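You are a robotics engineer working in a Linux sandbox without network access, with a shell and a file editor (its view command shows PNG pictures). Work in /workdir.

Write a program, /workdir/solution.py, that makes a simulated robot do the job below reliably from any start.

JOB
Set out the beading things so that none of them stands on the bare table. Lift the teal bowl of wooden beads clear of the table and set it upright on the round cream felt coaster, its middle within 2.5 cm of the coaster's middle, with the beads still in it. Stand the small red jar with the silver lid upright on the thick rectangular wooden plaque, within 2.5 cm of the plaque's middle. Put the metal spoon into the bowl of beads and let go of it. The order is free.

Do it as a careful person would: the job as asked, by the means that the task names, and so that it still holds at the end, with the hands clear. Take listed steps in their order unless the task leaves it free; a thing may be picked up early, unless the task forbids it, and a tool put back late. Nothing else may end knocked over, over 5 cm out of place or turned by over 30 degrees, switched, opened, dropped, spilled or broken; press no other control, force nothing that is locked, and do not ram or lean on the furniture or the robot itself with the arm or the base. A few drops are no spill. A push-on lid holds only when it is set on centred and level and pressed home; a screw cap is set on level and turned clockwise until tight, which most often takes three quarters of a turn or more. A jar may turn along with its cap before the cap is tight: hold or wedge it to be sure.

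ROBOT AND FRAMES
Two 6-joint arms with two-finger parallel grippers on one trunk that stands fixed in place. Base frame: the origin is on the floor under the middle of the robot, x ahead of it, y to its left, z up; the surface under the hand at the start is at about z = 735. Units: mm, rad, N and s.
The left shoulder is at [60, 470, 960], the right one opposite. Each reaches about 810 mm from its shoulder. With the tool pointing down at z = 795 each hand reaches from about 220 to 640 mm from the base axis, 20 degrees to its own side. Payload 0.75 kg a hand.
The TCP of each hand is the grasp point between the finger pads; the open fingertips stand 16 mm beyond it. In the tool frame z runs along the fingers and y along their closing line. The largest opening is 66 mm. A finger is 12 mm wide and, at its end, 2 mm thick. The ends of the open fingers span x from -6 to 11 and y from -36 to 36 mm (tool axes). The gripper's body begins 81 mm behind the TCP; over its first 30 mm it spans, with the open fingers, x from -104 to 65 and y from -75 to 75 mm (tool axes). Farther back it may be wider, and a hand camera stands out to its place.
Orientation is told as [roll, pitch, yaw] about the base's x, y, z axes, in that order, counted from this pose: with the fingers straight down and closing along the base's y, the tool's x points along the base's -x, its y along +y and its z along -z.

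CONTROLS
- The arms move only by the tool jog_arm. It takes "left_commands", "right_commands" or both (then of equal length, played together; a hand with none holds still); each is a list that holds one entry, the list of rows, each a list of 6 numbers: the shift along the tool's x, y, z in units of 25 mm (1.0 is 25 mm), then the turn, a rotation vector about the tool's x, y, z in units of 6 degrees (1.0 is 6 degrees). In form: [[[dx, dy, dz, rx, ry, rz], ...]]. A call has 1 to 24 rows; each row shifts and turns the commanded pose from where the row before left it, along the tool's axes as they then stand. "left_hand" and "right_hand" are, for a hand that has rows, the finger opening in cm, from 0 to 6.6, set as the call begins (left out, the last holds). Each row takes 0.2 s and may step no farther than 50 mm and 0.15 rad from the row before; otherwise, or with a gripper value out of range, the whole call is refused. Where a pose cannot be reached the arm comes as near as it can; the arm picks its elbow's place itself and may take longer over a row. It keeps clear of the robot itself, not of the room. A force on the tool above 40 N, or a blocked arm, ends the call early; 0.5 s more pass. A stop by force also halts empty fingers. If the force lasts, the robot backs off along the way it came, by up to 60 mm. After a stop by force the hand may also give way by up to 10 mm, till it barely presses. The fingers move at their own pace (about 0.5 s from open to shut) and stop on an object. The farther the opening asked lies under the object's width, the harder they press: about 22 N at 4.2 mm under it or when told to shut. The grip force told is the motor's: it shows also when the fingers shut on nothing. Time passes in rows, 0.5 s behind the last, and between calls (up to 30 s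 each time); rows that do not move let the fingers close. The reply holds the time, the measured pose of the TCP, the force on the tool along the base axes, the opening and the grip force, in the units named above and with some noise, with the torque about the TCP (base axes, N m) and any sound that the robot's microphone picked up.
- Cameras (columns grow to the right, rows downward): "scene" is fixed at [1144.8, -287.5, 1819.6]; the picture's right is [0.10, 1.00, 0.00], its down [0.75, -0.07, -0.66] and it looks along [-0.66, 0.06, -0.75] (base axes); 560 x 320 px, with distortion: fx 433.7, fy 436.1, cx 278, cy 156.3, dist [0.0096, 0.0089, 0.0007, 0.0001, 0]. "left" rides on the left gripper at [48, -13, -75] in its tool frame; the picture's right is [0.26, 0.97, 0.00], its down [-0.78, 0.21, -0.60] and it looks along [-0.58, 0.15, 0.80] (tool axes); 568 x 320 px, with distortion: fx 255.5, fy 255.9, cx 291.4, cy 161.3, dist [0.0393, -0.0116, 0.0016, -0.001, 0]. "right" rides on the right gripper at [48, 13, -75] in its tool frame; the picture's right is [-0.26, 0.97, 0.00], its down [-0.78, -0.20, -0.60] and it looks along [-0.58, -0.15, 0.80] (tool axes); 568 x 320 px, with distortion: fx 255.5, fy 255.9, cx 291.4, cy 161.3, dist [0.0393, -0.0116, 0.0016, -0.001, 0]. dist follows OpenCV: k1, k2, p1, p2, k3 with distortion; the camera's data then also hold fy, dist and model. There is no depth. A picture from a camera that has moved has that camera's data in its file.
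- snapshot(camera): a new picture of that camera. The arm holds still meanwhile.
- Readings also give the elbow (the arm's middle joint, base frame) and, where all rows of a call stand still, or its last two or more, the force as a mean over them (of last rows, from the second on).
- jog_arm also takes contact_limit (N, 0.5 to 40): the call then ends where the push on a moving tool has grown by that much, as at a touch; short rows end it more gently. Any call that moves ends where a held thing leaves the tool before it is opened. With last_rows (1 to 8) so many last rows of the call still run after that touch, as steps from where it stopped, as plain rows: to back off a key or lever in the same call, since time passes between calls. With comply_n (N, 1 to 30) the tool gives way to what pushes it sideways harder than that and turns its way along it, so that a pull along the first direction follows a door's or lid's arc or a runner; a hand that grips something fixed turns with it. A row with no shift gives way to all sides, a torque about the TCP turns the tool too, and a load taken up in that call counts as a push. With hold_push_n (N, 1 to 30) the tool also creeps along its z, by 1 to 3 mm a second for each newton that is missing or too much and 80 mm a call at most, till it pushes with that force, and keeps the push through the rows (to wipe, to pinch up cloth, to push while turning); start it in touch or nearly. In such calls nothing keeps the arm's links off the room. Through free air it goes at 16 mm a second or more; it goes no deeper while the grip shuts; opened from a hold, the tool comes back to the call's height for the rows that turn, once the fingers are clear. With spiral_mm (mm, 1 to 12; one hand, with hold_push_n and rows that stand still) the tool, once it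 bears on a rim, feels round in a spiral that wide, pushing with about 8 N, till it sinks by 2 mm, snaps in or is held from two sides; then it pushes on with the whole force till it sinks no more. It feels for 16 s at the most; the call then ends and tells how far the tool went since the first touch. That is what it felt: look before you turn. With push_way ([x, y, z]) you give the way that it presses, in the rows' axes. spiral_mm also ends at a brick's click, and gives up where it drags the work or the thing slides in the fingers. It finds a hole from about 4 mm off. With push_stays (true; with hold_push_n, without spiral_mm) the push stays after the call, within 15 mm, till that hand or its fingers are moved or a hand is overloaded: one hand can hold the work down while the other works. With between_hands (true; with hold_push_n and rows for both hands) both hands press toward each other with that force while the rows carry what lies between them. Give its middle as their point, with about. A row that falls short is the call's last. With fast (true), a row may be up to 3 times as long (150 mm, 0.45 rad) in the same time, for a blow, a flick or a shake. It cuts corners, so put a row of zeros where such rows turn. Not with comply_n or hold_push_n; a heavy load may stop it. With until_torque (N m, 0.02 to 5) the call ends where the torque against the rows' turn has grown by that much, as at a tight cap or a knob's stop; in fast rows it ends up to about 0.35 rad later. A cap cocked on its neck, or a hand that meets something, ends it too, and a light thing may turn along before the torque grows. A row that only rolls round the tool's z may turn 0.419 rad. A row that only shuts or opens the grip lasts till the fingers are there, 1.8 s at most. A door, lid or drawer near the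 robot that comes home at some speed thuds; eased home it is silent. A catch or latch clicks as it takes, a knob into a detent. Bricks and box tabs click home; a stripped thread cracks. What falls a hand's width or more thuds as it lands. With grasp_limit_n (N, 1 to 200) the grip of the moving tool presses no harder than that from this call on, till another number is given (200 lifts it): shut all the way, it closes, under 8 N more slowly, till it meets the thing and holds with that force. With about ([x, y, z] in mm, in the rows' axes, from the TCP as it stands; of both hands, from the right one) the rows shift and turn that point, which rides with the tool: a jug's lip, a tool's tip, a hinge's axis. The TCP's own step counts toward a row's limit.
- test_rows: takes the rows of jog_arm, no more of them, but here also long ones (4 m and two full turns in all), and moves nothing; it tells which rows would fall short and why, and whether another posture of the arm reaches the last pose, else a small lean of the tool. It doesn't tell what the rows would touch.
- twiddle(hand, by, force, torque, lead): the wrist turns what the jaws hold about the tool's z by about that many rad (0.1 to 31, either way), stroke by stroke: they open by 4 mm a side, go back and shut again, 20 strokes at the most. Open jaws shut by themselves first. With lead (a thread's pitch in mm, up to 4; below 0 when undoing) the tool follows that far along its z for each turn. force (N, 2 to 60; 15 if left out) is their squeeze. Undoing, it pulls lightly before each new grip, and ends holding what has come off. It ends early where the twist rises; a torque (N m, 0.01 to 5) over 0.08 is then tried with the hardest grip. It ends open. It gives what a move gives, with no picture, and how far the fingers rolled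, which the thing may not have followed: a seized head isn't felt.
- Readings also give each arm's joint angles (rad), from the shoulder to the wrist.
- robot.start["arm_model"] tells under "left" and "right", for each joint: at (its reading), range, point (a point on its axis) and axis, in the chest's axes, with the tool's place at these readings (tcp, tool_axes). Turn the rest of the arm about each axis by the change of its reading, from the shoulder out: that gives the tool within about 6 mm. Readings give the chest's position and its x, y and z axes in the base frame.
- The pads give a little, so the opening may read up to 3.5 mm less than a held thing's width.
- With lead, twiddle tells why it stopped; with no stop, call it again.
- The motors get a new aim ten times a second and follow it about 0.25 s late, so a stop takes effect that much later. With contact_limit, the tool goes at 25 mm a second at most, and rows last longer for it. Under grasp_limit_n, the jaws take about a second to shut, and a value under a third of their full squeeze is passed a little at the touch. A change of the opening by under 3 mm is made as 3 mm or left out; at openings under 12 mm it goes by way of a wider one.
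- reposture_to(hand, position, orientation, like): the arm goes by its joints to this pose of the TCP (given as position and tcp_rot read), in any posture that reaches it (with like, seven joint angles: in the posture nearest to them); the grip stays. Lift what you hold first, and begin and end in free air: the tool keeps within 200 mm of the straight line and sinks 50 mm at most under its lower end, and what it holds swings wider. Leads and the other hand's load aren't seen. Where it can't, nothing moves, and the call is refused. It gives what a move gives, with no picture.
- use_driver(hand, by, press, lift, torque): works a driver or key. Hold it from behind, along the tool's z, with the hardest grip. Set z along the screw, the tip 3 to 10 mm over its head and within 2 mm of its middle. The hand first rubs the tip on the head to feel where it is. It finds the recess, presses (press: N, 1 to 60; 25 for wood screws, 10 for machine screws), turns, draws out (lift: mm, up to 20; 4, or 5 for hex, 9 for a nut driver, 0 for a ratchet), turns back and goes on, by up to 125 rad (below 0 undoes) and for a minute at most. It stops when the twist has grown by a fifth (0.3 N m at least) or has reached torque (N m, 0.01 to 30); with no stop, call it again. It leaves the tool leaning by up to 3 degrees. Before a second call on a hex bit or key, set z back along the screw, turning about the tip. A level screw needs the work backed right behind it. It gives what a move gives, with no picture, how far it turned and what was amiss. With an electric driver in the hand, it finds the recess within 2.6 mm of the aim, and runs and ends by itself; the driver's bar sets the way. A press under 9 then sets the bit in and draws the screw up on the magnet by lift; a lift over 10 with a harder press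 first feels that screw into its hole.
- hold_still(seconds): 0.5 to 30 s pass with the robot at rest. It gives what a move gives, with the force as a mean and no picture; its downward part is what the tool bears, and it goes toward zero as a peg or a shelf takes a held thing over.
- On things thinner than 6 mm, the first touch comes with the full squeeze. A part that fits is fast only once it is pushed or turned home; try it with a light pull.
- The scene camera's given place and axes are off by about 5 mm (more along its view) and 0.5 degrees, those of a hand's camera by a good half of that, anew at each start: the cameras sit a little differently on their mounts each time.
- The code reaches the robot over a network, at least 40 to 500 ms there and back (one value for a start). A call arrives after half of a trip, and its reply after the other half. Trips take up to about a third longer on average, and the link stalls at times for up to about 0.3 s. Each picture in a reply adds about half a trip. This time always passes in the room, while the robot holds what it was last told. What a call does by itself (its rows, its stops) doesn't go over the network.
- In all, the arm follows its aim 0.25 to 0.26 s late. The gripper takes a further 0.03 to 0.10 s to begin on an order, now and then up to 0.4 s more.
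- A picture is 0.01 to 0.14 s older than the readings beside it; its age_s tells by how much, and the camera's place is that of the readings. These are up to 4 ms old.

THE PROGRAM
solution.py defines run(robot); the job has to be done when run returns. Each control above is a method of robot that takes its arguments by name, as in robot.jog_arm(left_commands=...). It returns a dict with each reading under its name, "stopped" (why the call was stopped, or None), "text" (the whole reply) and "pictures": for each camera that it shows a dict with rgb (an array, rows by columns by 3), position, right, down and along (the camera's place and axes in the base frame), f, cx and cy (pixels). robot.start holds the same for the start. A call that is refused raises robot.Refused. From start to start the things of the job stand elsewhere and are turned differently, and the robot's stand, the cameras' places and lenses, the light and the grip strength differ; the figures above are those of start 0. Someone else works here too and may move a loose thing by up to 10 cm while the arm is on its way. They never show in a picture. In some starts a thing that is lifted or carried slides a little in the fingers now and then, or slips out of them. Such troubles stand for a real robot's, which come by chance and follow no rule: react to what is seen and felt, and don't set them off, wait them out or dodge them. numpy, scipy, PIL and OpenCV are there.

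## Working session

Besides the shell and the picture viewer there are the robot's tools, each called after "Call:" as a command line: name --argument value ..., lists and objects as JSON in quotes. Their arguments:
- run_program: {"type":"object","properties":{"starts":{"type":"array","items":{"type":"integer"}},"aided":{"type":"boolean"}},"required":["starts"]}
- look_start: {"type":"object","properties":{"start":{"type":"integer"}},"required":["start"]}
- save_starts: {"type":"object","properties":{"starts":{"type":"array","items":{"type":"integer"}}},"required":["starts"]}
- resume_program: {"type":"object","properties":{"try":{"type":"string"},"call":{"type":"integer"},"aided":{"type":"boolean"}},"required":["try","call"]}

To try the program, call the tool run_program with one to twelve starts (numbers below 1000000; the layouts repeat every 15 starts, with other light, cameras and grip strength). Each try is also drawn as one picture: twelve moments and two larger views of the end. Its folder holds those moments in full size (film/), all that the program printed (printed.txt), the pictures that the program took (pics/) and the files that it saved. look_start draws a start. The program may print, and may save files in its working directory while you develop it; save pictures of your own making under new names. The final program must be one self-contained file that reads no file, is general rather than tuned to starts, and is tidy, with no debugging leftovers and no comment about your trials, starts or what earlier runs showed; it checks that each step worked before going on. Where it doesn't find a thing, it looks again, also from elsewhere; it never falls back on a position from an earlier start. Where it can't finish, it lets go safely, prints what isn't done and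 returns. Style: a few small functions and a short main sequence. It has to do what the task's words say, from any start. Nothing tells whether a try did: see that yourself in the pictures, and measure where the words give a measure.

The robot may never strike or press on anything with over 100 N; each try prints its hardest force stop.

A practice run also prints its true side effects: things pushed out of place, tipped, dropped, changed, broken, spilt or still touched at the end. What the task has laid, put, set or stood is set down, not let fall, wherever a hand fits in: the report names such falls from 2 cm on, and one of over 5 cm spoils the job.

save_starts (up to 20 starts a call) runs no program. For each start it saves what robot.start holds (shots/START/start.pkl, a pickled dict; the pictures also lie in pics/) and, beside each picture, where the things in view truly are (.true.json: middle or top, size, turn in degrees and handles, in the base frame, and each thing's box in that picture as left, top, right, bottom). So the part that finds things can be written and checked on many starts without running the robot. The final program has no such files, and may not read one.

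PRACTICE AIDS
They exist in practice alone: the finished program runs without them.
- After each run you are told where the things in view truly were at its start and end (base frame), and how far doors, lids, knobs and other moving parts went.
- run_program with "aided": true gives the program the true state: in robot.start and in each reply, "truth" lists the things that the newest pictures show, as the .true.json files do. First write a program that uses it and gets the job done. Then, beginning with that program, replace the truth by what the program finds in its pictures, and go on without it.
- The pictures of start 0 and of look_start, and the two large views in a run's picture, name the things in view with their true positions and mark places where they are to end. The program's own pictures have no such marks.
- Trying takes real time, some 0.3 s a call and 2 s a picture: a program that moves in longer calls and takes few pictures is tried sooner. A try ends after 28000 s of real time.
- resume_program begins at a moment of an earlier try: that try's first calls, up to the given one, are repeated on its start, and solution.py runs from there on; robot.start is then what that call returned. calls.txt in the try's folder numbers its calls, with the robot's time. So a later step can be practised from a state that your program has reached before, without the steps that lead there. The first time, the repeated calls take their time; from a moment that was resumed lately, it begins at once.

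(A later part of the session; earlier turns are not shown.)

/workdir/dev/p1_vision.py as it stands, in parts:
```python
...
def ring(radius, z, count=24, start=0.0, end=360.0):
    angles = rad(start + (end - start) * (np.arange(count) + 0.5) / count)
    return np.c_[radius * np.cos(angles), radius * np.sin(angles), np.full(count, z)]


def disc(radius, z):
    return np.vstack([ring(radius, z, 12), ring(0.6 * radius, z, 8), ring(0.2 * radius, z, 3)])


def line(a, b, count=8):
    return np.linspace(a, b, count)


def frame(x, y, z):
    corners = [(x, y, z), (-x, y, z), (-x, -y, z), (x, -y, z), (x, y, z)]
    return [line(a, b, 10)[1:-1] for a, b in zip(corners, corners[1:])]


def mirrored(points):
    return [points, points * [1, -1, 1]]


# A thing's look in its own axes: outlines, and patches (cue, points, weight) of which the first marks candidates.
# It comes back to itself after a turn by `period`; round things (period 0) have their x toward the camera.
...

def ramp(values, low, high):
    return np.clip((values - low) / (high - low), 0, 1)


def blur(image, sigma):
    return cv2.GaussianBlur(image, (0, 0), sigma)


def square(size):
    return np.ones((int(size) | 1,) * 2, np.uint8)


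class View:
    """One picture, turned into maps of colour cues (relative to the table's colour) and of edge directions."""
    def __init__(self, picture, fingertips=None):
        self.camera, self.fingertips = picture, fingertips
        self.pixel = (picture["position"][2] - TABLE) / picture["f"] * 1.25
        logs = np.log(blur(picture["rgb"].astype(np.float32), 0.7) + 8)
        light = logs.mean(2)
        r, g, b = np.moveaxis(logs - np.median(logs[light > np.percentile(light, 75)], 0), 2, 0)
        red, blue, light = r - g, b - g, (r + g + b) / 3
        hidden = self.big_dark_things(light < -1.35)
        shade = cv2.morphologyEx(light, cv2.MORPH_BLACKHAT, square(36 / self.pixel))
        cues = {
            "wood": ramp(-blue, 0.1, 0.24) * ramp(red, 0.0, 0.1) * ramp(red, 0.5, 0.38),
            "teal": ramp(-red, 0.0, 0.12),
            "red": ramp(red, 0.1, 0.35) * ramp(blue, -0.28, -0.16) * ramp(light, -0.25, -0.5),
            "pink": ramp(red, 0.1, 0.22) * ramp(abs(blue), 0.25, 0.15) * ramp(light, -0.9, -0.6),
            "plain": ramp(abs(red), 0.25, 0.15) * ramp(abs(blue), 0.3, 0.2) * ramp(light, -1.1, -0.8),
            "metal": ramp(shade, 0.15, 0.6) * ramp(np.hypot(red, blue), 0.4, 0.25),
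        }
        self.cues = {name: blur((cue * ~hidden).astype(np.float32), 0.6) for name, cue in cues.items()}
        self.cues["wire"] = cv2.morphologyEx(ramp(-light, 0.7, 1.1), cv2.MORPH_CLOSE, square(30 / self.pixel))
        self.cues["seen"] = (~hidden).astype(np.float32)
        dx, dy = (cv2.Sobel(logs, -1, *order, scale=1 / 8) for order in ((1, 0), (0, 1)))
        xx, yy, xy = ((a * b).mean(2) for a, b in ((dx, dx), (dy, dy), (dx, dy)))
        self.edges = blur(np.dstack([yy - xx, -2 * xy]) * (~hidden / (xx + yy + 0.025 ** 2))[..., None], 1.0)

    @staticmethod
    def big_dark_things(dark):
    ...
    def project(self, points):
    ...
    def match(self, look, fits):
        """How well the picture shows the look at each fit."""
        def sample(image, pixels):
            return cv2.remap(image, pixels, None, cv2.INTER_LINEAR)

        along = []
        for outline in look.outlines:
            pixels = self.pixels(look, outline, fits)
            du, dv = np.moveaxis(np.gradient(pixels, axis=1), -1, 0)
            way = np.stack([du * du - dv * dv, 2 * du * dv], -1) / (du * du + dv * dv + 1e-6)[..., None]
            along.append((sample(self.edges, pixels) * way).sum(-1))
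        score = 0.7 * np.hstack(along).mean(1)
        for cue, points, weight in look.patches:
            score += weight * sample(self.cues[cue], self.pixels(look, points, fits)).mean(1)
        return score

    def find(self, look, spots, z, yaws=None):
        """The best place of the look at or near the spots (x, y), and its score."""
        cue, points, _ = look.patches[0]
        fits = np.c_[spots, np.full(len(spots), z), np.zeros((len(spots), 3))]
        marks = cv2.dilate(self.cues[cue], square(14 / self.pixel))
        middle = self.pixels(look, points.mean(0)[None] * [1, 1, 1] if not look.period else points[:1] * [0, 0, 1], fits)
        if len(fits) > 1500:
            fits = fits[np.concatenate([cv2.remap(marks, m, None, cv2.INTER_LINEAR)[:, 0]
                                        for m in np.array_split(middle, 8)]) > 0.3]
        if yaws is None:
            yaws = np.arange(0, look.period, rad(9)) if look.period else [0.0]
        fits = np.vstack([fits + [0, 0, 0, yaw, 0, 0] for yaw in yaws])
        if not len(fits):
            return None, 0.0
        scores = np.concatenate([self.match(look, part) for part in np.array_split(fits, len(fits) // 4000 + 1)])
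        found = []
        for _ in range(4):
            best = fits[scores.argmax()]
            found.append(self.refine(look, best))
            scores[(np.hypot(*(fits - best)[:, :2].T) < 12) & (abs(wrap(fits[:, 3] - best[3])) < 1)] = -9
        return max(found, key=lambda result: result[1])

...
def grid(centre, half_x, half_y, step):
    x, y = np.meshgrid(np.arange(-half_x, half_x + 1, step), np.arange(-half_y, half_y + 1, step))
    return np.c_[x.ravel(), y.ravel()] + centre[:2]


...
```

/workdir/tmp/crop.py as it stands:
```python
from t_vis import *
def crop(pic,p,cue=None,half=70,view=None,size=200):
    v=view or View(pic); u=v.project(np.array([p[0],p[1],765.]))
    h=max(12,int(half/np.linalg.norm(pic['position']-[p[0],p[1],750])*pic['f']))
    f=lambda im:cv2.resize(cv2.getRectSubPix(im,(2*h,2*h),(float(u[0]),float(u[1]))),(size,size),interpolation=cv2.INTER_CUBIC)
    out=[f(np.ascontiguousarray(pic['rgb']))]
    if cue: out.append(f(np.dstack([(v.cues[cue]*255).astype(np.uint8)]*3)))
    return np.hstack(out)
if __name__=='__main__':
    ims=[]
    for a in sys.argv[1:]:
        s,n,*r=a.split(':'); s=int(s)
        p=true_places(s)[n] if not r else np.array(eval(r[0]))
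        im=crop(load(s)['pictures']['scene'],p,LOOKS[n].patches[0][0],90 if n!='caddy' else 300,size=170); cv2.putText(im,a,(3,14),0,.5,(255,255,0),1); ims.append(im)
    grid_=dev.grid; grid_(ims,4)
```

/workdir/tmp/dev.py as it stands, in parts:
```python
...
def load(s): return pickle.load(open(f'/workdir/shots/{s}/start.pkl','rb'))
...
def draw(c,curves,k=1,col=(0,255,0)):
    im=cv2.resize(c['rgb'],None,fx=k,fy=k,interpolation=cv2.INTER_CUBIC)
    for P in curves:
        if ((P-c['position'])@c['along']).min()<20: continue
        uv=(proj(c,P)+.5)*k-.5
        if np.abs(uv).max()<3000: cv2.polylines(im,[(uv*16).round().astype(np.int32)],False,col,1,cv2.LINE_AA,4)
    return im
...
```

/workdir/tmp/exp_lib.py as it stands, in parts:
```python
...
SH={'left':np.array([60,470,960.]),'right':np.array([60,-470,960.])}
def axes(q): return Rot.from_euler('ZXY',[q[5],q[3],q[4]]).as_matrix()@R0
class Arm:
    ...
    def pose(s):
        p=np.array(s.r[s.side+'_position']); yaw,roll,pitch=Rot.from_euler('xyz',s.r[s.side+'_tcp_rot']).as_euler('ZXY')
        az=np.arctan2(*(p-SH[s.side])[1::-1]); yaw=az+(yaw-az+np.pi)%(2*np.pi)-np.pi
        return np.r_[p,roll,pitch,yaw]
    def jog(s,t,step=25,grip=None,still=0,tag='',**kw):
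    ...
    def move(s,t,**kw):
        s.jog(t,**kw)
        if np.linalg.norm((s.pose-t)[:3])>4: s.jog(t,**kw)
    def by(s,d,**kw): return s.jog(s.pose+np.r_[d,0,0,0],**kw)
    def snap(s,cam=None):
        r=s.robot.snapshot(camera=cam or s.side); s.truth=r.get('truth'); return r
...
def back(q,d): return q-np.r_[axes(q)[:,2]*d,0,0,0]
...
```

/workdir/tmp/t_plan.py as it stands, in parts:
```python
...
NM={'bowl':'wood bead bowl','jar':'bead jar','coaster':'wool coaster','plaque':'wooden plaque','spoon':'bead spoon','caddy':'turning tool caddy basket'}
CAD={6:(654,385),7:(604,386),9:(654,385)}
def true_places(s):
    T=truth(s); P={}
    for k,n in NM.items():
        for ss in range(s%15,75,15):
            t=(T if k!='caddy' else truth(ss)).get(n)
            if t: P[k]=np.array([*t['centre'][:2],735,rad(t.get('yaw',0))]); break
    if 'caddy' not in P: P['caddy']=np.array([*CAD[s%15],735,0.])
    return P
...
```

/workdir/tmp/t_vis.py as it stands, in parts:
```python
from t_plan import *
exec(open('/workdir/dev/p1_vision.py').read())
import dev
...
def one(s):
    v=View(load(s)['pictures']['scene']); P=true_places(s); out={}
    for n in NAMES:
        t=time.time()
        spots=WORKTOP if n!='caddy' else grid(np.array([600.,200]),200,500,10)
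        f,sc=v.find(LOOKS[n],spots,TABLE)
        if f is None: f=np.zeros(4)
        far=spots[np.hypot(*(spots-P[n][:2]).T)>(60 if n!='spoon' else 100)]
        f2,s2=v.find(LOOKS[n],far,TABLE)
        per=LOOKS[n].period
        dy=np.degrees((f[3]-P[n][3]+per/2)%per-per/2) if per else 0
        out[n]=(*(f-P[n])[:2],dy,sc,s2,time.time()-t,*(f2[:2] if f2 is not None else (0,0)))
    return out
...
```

View /workdir/tmp/m.png

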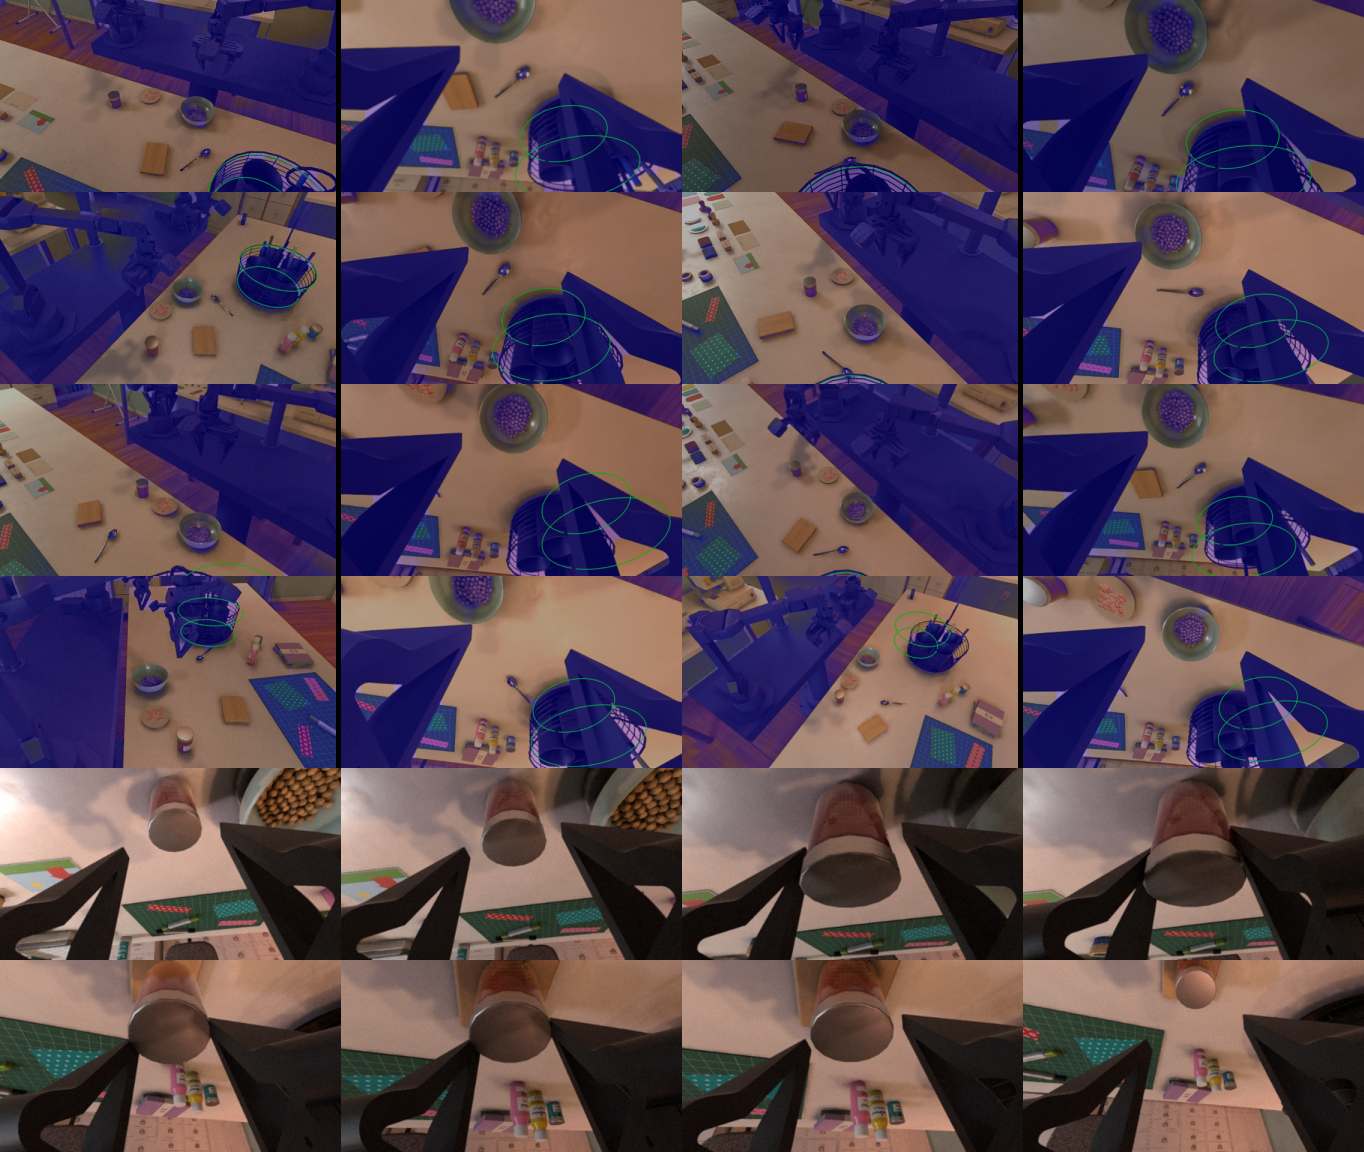

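```bash
cd /workdir/dev; python3 - <<'E'
s=open('p1_vision.py').read()
a=s.index("# A thing's look"); b=s.index("def ramp")
s=s[:a]+'''# A thing's look in its own axes. period: the turn that brings it back to itself (0: round, x toward the camera);
# mark: a cue that shows near its middle, and the height of that; outlines with their weight;
# patches: (cue, points, weight); least: the score that counts as seen.
Look = namedtuple("Look", "period mark outlines weight patches least")
STEM = line((18, 0, 8), (-66, 0, 6), 16)
ROUND_SPOON = np.vstack([*mirrored(STEM + [0, 13, 0]), ring(1, 1, 10, -130, 130) * [34, 23, 8] + [46, 0, 0],
                         line((-78, 0, 5), (-90, 0, 5), 5)])
LOOKS = {
    "bowl": Look(0, ("wood", 22), [ring(69, 56, 40, 80, 280), ring(67, 56, 24, -80, 80)], 0.8,
                 [("wood", disc(24, 22), 0.3), ("wood", ring(58, 50), -0.3), ("teal", ring(62, 53), 0.3),
                  ("teal", ring(78, 56, 16, 90, 270), -0.2)], 0.6),
    "coaster": Look(0, ("pink", 12), [ring(50, 12, 40)], 0.8,
                    [("pink", disc(22, 12), 0.5), ("pink", ring(44, 12), -0.5), ("thin", ring(42, 12), -0.3),
                     ("plain", ring(44, 12), 0.1)], 0.5),
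    "jar": Look(0, ("red", 45), [ring(26, 66, 32), ring(26, 55, 8, -70, 70), ring(24.5, 0, 8, -70, 70),
                                 *mirrored(line((0, 25, 4), (0, 25, 30), 4))], 0.9,
                [("red", np.vstack([ring(24, z, 7, -65, 65) for z in (8, 25, 42, 49)]), 0.4),
                 ("red", disc(18, 66), -0.15), ("red", ring(38, 0, 9, -70, 70), -0.3),
                 ("plain", ring(38, 0, 9, -70, 70), 0.1)], 0.5),
    "plaque": Look(np.pi, ("tan", 16), frame(59, 41.5, 16), 0.8,
                   [("tan", np.vstack([disc(20, 16), *frame(50, 33, 16)]), 0.4),
                    ("wood", np.vstack(frame(76, 58, 8)), -0.3), ("plain", np.vstack(frame(76, 58, 8)), 0.2)], 0.5),
    "spoon": Look(2 * np.pi, ("thin", 8), [ring(1, 1, 20, -150, 150) * [24, 14, 10] + [46, 0, 0],
                                           *mirrored(line((18, 2.2, 8), (-66, 4.2, 6), 16))], 0.6,
                  [("thin", STEM, 0.4), ("metal", disc(1, 1) * [20, 11, 7] + [46, 0, 0], 0.4),
                   ("thin", ROUND_SPOON, -0.8), ("plain", ROUND_SPOON, 0.3)], 0.5),
    "caddy": Look(0, ("seen", 140), [ring(158, 140, 48, 70, 290)], 0.8,
                  [("dark", ring(157, 140, 48, 70, 290), 0.4), ("dark", ring(172, 140, 40, 70, 290), -0.4),
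                   ("thin", ring(146, 140, 40, 70, 290), 0.2), ("thin", ring(175, 140, 40, 70, 290), -0.2),
                   ("dark", np.vstack([disc(100, 130), disc(110, 30)]), 0.2),
                   ("dark", ring(190, 10, 12, -70, 70), -0.2)], 0.2),
}


'''+s[b:]
a=s.index("        shade = cv2"); b=s.index("        dx, dy = (")
s=s[:a]+'''        shade = cv2.morphologyEx(light, cv2.MORPH_BLACKHAT, square(36 / self.pixel))
        fine = square(max(5, 14 / self.pixel))
        thin = cv2.morphologyEx(light, cv2.MORPH_CLOSE, fine) - cv2.morphologyEx(light, cv2.MORPH_OPEN, fine)
        cues = {
            "wood": ramp(-blue, 0.1, 0.24) * ramp(red, 0.0, 0.1) * ramp(red, 0.5, 0.38),
            "tan": ramp(red - blue, 0.05, 0.4) * ramp(-blue, 0.02, 0.1) * ramp(light, -1.1, -0.8),
            "teal": ramp(-red, 0.0, 0.12),
            "red": ramp(red, 0.06, 0.3) * ramp(blue, -0.28, -0.16) * ramp(light, -0.1, -0.4),
            "pink": ramp(red, 0.1, 0.22) * ramp(abs(blue), 0.25, 0.15) * ramp(light, -0.9, -0.6),
            "plain": ramp(abs(red), 0.25, 0.15) * ramp(abs(blue), 0.3, 0.2) * ramp(light, -1.1, -0.8),
            "metal": ramp(shade, 0.15, 0.6) * ramp(np.hypot(red, blue), 0.45, 0.3),
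            "thin": ramp(thin, 0.06, 0.35),
            "seen": 1,
        }
        self.cues = {name: blur((cue * ~hidden).astype(np.float32), 0.6) for name, cue in cues.items()}
        self.cues["dark"] = blur(ramp(-light, 0.4, 1.0), 0.6)
'''+s[b:]
s=s.replace("score = 0.7 * np.hstack","score = look.weight * np.hstack")
a=s.index("        cue, points, _ = look.patches[0]"); b=s.index("        if yaws is None")
s=s[:a]+'''        cue, height = look.mark
        marks = cv2.dilate(self.cues[cue], square(24 / self.pixel))
        marked = [cv2.remap(marks, self.project(np.c_[part, np.full(len(part), z + height)][None]), None,
                            cv2.INTER_LINEAR)[0] > 0.2 for part in np.array_split(spots, len(spots) // 9000 + 1)]
        spots = spots[np.concatenate(marked)]
        fits = np.c_[spots, np.full(len(spots), z), np.zeros((len(spots), 3))]
'''+s[b:]
open('p1_vision.py','w').write(s)
t=open('/workdir/tmp/t_vis.py').read().replace("200,500,10)","200,500,5)")
open('/workdir/tmp/t_vis.py','w').write(t)
t=open('/workdir/tmp/t_plan.py').read().replace("7:(604,386)","7:(704,285)")
open('/workdir/tmp/t_plan.py','w').write(t)
t=open('/workdir/tmp/crop.py').read().replace("patches[0][0]","mark[0]")
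open('/workdir/tmp/crop.py','w').write(t)
E
cd /workdir/tmp; time OMP_NUM_THREADS=1 python3 t_vis.py bowl,coaster,jar,caddy
```

```text
bowl err med/max 9.8 30.8 rel 3.4 [10.2  11.69 11.94] yaw [0. 0. 0.] t 0.3
   low [(58, 0.74), (29, 0.8), (64, 0.82), (22, 0.85), (73, 0.87)] med 1.05
   false [(37, 1.07, [402, 82]), (72, 0.55, [614, -237]), (0, 0.55, [573, -167]), (65, 0.55, [556, -293])]
   bad []
coaster err med/max 9.7 28.8 rel 0.7 [4.16 4.36 5.39] yaw [0. 0. 0.] t 0.2
   low [(4, 0.67), (41, 0.76), (68, 0.76), (63, 0.77), (58, 0.79)] med 0.91
   false [(55, 0.62, [413, -237]), (6, 0.62, [321, 457]), (47, 0.58, [384, -336]), (38, 0.55, [386, -287])]
   bad []
jar err med/max 8.2 28.0 rel 2.1 [ 7.27  7.99 30.38] yaw [0. 0. 0.] t 0.4
   low [(58, 0.47), (60, 0.55), (28, 0.62), (70, 0.64), (11, 0.65)] med 0.95
   false [(14, 0.56, [750, -521]), (32, 0.49, [738, -448]), (73, 0.49, [745, -303]), (50, 0.46, [725, -443])]
   bad [(58, [3.18, -22.54, 0.0, 0.47])]
caddy err med/max 101.2 658.9 rel 104.9 [645.17 655.75 665.67] yaw [0. 0. 0.] t 0.6
   low [(43, 0.17), (29, 0.17), (65, 0.18), (28, 0.18), (54, 0.19)] med 0.35
   false [(66, 0.84, [652, 441]), (49, 0.48, [677, 596]), (12, 0.46, [526, 126]), (32, 0.45, [743, -296])]
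   bad [(0, [-26.51, -97.71, 0.0, 0.27]), (3, [-130.42, -11.7, 0.0, 0.2]), (4, [197.23, -628.72, 0.0, 0.32]), (6, [-76.42, -126.78, 0.0, 0.31]), (7, [-54.56, -45.82, 0.0, 0.2]), (8, [-110.32, -229.82, 0.0, 0.24]), (9, [-157.91, -71.33, 0.0, 0.21]), (10, [-31.16, -66.77, 0.0, 0.31]), (11, [148.88, -635.0, 0.0, 0.27]), (12, [-78.4, -110.11, 0.0, 0.46]), (13, [-10.84, 39.81, 0.0, 0.8]), (14, [-44.93, -13.39, 0.0, 0.35]), (17, [-9.59, 29.72, 0.0, 0.86]), (20, [-120.61, 471.86, 0.0, 0.2]), (22, [-21.84, 49.12, 0.0, 0.72]), (24, [-53.55, -72.9, 0.0, 0.29]), (25, [163.21, -484.12, 0.0, 0.2]), (26, [98.43, -511.18, 0.0, 0.43]), (27, [-74.58, -152.44, 0.0, 0.28]), (28, [79.16, -369.03, 0.0, 0.18]), (29, [-169.68, -207.19, 0.0, 0.17]), (31, [-93.71, -81.79, 0.0, 0.2]), (32, [138.68, -581.86, 0.0, 0.45]), (35, [-55.57, -79.4, 0.0, 0.21]), (36, [-166.98, 293.53, 0.0, 0.23]), (37, [52.41, -581.08, 0.0, 0.24]), (38, [-10.85, 29.47, 0.0, 1.1]), (39, [92.68, -547.54, 0.0, 0.2]), (40, [179.69, -592.03, 0.0, 0.2]), (42, [-81.03, -126.96, 0.0, 0.3]), (43, [-71.61, -103.31, 0.0, 0.17]), (44, [168.92, -616.61, 0.0, 0.31]), (46, [-60.99, -8.75, 0.0, 0.33]), (47, [-36.18, -75.57, 0.0, 0.25]), (48, [144.54, -524.1, 0.0, 0.24]), (49, [72.74, 261.09, 0.0, 0.48]), (52, [-101.75, -128.51, 0.0, 0.21]), (53, [-0.82, 21.21, 0.0, 0.98]), (54, [100.13, -516.22, 0.0, 0.19]), (56, [108.48, -395.65, 0.0, 0.19]), (57, [-83.4, -89.95, 0.0, 0.35]), (58, [-1.42, 32.52, 0.0, 1.02]), (59, [202.38, -557.17, 0.0, 0.39]), (60, [-137.26, 474.4, 0.0, 0.3]), (61, [-15.83, 3.0, 0.0, 0.9]), (65, [-99.16, -132.22, 0.0, 0.18]), (66, [-2.44, 55.62, 0.0, 0.84]), (67, [-271.89, -18.87, 0.0, 0.23]), (68, [-36.54, 50.49, 0.0, 0.85]), (69, [-186.39, -108.22, 0.0, 0.19]), (71, [-135.4, -229.29, 0.0, 0.21]), (72, [-126.83, -105.28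, 0.0, 0.24]), (73, [153.4, -511.94, 0.0, 0.37]), (74, [190.21, -564.94, 0.0, 0.37])]
real	1m4.519s
user	1m58.889s
sys	0m1.002s
```

```bash
cd /workdir; cat tmp/exp_lib.py > solution.py; cat >> solution.py <<'E'
def run(robot):
    a=Arm(robot,'right')
    import io,contextlib
    def rel(tag):
        t=[t for t in a.r['truth'] if t['name']=='bead jar']
        if t: out.append(f"{tag} d={(np.array(t[0]['centre'])-a.pose[:3]).round()} tilt {t[0]['tilt']} w={a.r['right_grip_width']} f={a.r['right_grip_force']}")
    out=[]
    with contextlib.redirect_stdout(io.StringIO()):
      for z,pitch in ((780,-15),(792,-15),(770,-15),(780,0)):
        a.snap('scene')
        j=np.array([t for t in a.truth if t['name']=='bead jar'][0]['centre'])
        az=np.arctan2(*(j-SH['right'])[1::-1]); g=np.r_[j[:2],z,0,D(pitch if np.hypot(*(j-SH['right'])[:2])>370 else 0),az]
        a.move(back(g,110),grip=66); a.move(back(g,55))
        a.jog(g,step=8)
        a.by([0,0,0],grip=0,still=4); rel(f'closed {z} {pitch}')
        a.by([0,0,25],step=8); rel('  up')
        a.by([0,0,25],step=8); rel('  up')
        a.by([0,0,0],still=10); rel('  wait')
        a.by([0,0,-14],step=4)
        for i in range(24):
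            z=a.pose[2]; a.by([0,0,-3])
            if z-a.pose[2]<1 and i>1: break
        rel('  down')
        a.by([0,0,0],grip=66,still=4); a.move(back(a.pose,110))
    print('\n'.join(out)); print('\n'*1500)
E
```

```text
(no output)
```

Call:
run_program --starts '[0,1,6]' --aided true

```text
start 0: the program ran to its end; ended at 147 s after 106 calls; force stops 0; side effects: none; picture: runs/008_start0/film.png
truly, at the start (base frame, mm): wood bead bowl middle [299.0, -23.0, 763.0], turned 97.0 degrees; wool coaster middle [448.0, -294.0, 741.0], turned 2.0 degrees; bead jar middle [460.0, -418.0, 768.0], turned 44.0 degrees; wooden plaque middle [547.0, -147.0, 743.0], turned -171.0 degrees; bead spoon middle [424.0, -110.0, 742.0], turned -96.0 degrees; black caddy cup middle [537.0, 197.0, 827.0], turned -90.0 degrees; felt pen middle [535.0, 282.0, 860.0], turned -90.0 degrees; felt pen middle [587.0, 273.0, 860.0], turned -90.0 degrees; black caddy cup middle [643.0, 168.0, 827.0], turned -90.0 degrees; turning tool caddy basket middle [604.0, 236.0, 804.0], turned to -0.0 degrees (shut 0.0, open 360.0); felt pen middle [544.0, 334.0, 860.0], turned -90.0 degrees; felt pen middle [641.0, 253.0, 860.0], turned -90.0 degrees; black caddy cup middle [565.0, 303.0, 827.0], turned -90.0 degrees; felt pen middle [596.0, 324.0, 860.0], turned -90.0 degrees; felt pen middle [693.0, 244.0, 860.0], turned -90.0 degrees; felt pen middle [651.0, 305.0, 860.0], turned -90.0 degrees
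truly, at the end (base frame, mm): wood bead bowl middle [299.0, -23.0, 763.0], turned 97.0 degrees; wool coaster middle [448.0, -294.0, 741.0], turned 2.0 degrees; bead jar middle [475.0, -411.0, 768.0], turned 47.0 degrees; wooden plaque middle [547.0, -147.0, 743.0], turned -171.0 degrees; bead spoon middle [424.0, -110.0, 742.0], turned -96.0 degrees; black caddy cup middle [537.0, 197.0, 827.0], turned -90.0 degrees; chipboard picture postcard middle [580.0, -660.0, 736.0], turned -90.0 degrees; paper offcut middle [770.0, -460.0, 739.0], its own corners [[781.0, -399.0, 738.0], [732.0, -509.0, 738.0], [759.0, -521.0, 738.0], [808.0, -411.0, 738.0]], 100% lying open; felt pen middle [535.0, 282.0, 860.0], turned -90.0 degrees; felt pen middle [587.0, 273.0, 860.0], turned -90.0 degrees; black caddy cup middle [643.0, 168.0, 827.0], turned -90.0 degrees; turning tool caddy basket middle [604.0, 236.0, 804.0], turned to -0.0 degrees (shut 0.0, open 360.0); felt pen middle [544.0, 334.0, 860.0], turned -90.0 degrees; washi tape middle [752.0, -653.0, 757.0], turned -50.0 degrees; felt pen middle [641.0, 253.0, 860.0], turned -90.0 degrees; black caddy cup middle [565.0, 303.0, 827.0], turned -90.0 degrees
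truly, parts that move: turning tool caddy basket turns from 0 (shut) to 360 (open) degrees: -0 at the start, -0 to -0 on the way, -0 at the end
closed 780 -15 d=[ 2.  1. -9.] tilt 0 w=48.7 f=21.6
  up d=[ 2.  1. -8.] tilt 1 w=48.7 f=21.2
  up d=[ 3.  0. -8.] tilt 1 w=48.7 f=21.7
  wait d=[ 3.  1. -8.] tilt 1 w=48.7 f=21.9
  down d=[ 2.  1. -8.] tilt 0 w=48.7 f=21.6
closed 792 -15 d=[  5.   1. -19.] tilt 0 w=48.5 f=22.0
  up d=[  5.   1. -19.] tilt 1 w=48.5 f=22.0
  up d=[  5.   0. -19.] tilt 1 w=48.5 f=21.3
  wait d=[  4.   1. -19.] tilt 1 w=48.5 f=22.0
  down d=[  5.   1. -19.] tilt 0 w=48.5 f=21.6
closed 770 -15 d=[-2.  1. -2.] tilt 0 w=48.7 f=21.8
  up d=[-2.  0. -2.] tilt 1 w=48.7 f=22.0
  up d=[-2.  0. -1.] tilt 1 w=48.7 f=21.6
  wait d=[-2.  0. -2.] tilt 1 w=48.7 f=22.0
  down d=[-2.  1. -2.] tilt 1 w=48.7 f=21.9
closed 780 0 d=[  1.   0. -13.] tilt 0 w=48.5 f=22.0
  up d=[  1.   1. -13.] tilt 1 w=48.5 f=21.4
  up d=[  1.  -0. -12.] tilt 2 w=48.5 f=21.5
  wait d=[  0.  -0. -13.] tilt 1 w=48.5 f=21.5
  down d=[  1.  -0. -13.] tilt 0 w=48.5 f=21.4

start 1: the program ran to its end; ended at 147 s after 104 calls; force stops 0; side effects: none; picture: runs/008_start1/film.png
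truly, at the start (base frame, mm): wood bead bowl middle [326.0, 11.0, 763.0], turned -151.0 degrees; wool coaster middle [325.0, -173.0, 741.0], turned 108.0 degrees; bead jar middle [328.0, -291.0, 768.0], turned 145.0 degrees; wooden plaque middle [523.0, -280.0, 743.0], turned 125.0 degrees; bead spoon middle [568.0, -46.0, 742.0], turned 5.0 degrees; black caddy cup middle [537.0, 197.0, 827.0], turned -90.0 degrees; felt pen middle [535.0, 282.0, 860.0], turned -90.0 degrees; felt pen middle [587.0, 273.0, 860.0], turned -90.0 degrees; black caddy cup middle [643.0, 168.0, 827.0], turned -90.0 degrees; turning tool caddy basket middle [604.0, 236.0, 804.0], turned to -0.0 degrees (shut 0.0, open 360.0); felt pen middle [544.0, 334.0, 860.0], turned -90.0 degrees; black caddy cup middle [565.0, 303.0, 827.0], turned -90.0 degrees; felt pen middle [641.0, 253.0, 860.0], turned -90.0 degrees; felt pen middle [596.0, 324.0, 860.0], turned -90.0 degrees; turning tool caddy middle [604.0, 236.0, 743.0], turned -90.0 degrees; felt pen middle [651.0, 305.0, 860.0], turned -90.0 degrees
truly, at the end (base frame, mm): wood bead bowl middle [326.0, 11.0, 763.0], turned -151.0 degrees; wool coaster middle [325.0, -173.0, 741.0], turned 108.0 degrees; bead jar middle [325.0, -287.0, 768.0], turned 141.0 degrees; wooden plaque middle [523.0, -280.0, 743.0], turned 125.0 degrees; bead spoon middle [568.0, -46.0, 742.0], turned 5.0 degrees; black caddy cup middle [537.0, 197.0, 827.0], turned -90.0 degrees; felt pen middle [535.0, 282.0, 860.0], turned -90.0 degrees; felt pen middle [587.0, 273.0, 860.0], turned -90.0 degrees; black caddy cup middle [643.0, 168.0, 827.0], turned -90.0 degrees; turning tool caddy basket middle [604.0, 236.0, 804.0], turned to -0.0 degrees (shut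 0.0, open 360.0); felt pen middle [544.0, 334.0, 860.0], turned -90.0 degrees; black caddy cup middle [565.0, 303.0, 827.0], turned -90.0 degrees; felt pen middle [641.0, 253.0, 860.0], turned -90.0 degrees; felt pen middle [596.0, 324.0, 860.0], turned -90.0 degrees; turning tool caddy middle [604.0, 236.0, 743.0], turned -90.0 degrees; felt pen middle [651.0, 305.0, 860.0], turned -90.0 degrees
truly, parts that move: turning tool caddy basket turns from 0 (shut) to 360 (open) degrees: -0 at the start, -0 to -0 on the way, -0 at the end
closed 780 -15 d=[ -0.   0. -11.] tilt 0 w=48.2 f=32.9
  up d=[ -0.   2. -11.] tilt 1 w=48.2 f=33.5
  up d=[ -1.   1. -10.] tilt 2 w=48.2 f=33.0
  wait d=[ -1.   2. -10.] tilt 1 w=48.2 f=32.6
  down d=[  0.   1. -11.] tilt 0 w=48.2 f=33.2
closed 792 -15 d=[  1.   2. -24.] tilt 0 w=48.1 f=32.7
  up d=[ -0.   2. -23.] tilt 2 w=48.1 f=33.3
  up d=[ -1.   2. -24.] tilt 2 w=48.1 f=32.9
  wait d=[ -1.   3. -23.] tilt 1 w=48.1 f=32.8
  down d=[  0.   2. -23.] tilt 0 w=48.0 f=32.7
closed 770 -15 d=[ 0.  0. -1.] tilt 0 w=47.9 f=33.3
  up d=[-1.  1. -2.] tilt 1 w=47.7 f=33.2
  up d=[-1.  1. -2.] tilt 2 w=47.7 f=32.4
  wait d=[-1.  2. -1.] tilt 1 w=47.7 f=32.8
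  down d=[ 0.  1. -1.] tilt 0 w=47.7 f=32.6
closed 780 0 d=[ -0.   1. -10.] tilt 0 w=47.6 f=32.4
  up d=[ -1.   2. -10.] tilt 2 w=47.6 f=32.7
  up d=[ -1.   1. -10.] tilt 2 w=47.6 f=32.8
  wait d=[ -1.   2. -10.] tilt 2 w=47.6 f=32.7
  down d=[ -0.   1. -10.] tilt 0 w=47.6 f=32.8

start 6: the program ran to its end; ended at 145 s after 100 calls; force stops 0; side effects: none; picture: runs/008_start6/film.png
truly, at the start (base frame, mm): wood bead bowl middle [425.0, 157.0, 763.0], turned 83.0 degrees; wool coaster middle [334.0, -93.0, 741.0], turned -17.0 degrees; bead jar middle [525.0, -238.0, 768.0], turned -59.0 degrees; wooden plaque middle [573.0, -57.0, 743.0], turned -76.0 degrees; bead spoon middle [583.0, 160.0, 742.0], turned 66.0 degrees; black caddy cup middle [587.0, 347.0, 827.0], turned -90.0 degrees; felt pen middle [585.0, 432.0, 860.0], turned -90.0 degrees; felt pen middle [637.0, 422.0, 860.0], turned -91.0 degrees; black caddy cup middle [693.0, 318.0, 827.0], turned -90.0 degrees
truly, at the end (base frame, mm): wood bead bowl middle [425.0, 157.0, 763.0], turned 83.0 degrees; wool coaster middle [334.0, -93.0, 741.0], turned -17.0 degrees; bead jar middle [494.0, -315.0, 768.0], turned -58.0 degrees; wooden plaque middle [573.0, -57.0, 743.0], turned -76.0 degrees; bead spoon middle [583.0, 160.0, 742.0], turned 66.0 degrees; chipboard picture postcard middle [630.0, -510.0, 736.0], turned -90.0 degrees; paper offcut middle [820.0, -310.0, 739.0], its own corners [[831.0, -249.0, 738.0], [782.0, -359.0, 738.0], [809.0, -371.0, 738.0], [858.0, -261.0, 738.0]], 100% lying open; black caddy cup middle [587.0, 347.0, 827.0], turned -90.0 degrees; washi tape middle [802.0, -503.0, 757.0], turned -50.0 degrees; washi tape middle [800.0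, -500.0, 742.0], turned -90.0 degrees; chipboard postcard middle [570.0, -670.0, 736.0], turned -90.0 degrees; felt pen middle [585.0, 432.0, 860.0], turned -90.0 degrees; thanks stamp middle [670.0, -670.0, 748.0], turned -90.0 degrees; felt pen middle [637.0, 422.0, 860.0], turned -91.0 degrees; paper offcut middle [860.0, -110.0, 738.0], its own corners [[795.0, -54.0, 738.0], [828.0, -190.0, 738.0], [925.0, -166.0, 738.0], [892.0, -30.0, 738.0]], 100% lying open; black caddy cup middle [693.0, 318.0, 827.0], turned -90.0 degrees
closed 780 -15 d=[-41. -83. -15.] tilt 0 w=0.0 f=23.3
  up d=[-36. -80. -20.] tilt 0 w=0.0 f=23.8
  up d=[-34. -79. -43.] tilt 0 w=0.0 f=23.3
  wait d=[-35. -79. -45.] tilt 0 w=0.0 f=23.4
  down d=[-42. -83. -46.] tilt 0 w=0.0 f=23.6
closed 792 -15 d=[  4.   2. -20.] tilt 0 w=48.1 f=30.1
  up d=[  4.   1. -20.] tilt 2 w=48.1 f=29.7
  up d=[  4.   1. -20.] tilt 2 w=48.1 f=30.1
  wait d=[  5.   1. -20.] tilt 2 w=48.1 f=29.9
  down d=[  5.   3. -20.] tilt 0 w=47.8 f=29.9
closed 770 -15 d=[-2.  1. -6.] tilt 0 w=48.3 f=30.5
  up d=[-2.  0. -5.] tilt 1 w=48.3 f=29.9
  up d=[-2. -1. -5.] tilt 1 w=48.3 f=29.9
  wait d=[-2.  0. -6.] tilt 1 w=48.3 f=30.0
  down d=[-2.  1. -6.] tilt 0 w=48.3 f=30.6
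closed 780 0 d=[ -1.  -2. -13.] tilt 0 w=48.1 f=30.4
  up d=[ -1.  -3. -13.] tilt 1 w=48.1 f=30.7
  up d=[  0.  -3. -14.] tilt 2 w=48.1 f=30.0
  wait d=[ -1.  -3. -13.] tilt 2 w=48.1 f=29.8
  down d=[ -0.  -2. -14.] tilt 0 w=48.1 f=29.5
```

```bash
cd /workdir/tmp; cat > a.py <<'E'
from t_vis import *
ims=[]
for s in (0,3,4,25,48,11):
    d=load(s); P=true_places(s)['caddy']; pic=d['pictures']['scene']; v=View(pic)
    u=v.project(P[:3]+[0,0,140]); u=np.minimum(u,[440,245])
    c=lambda im:cv2.resize(cv2.getRectSubPix(im,(200,150),(float(u[0]),float(u[1]))),(340,255))
    g=lambda x:np.dstack([(x*255).clip(0,255).astype(np.uint8)]*3)
    ims+=[c(draw(pic,[ring(158,140,60)+P[:3]])),c(g(v.cues['dark'])),c(g(v.cues['seen'])),c(g(np.hypot(v.edges[...,0],v.edges[...,1])))]
dev.grid(ims[:16],4)
E
python3 a.py
```

```text
(no output)
```

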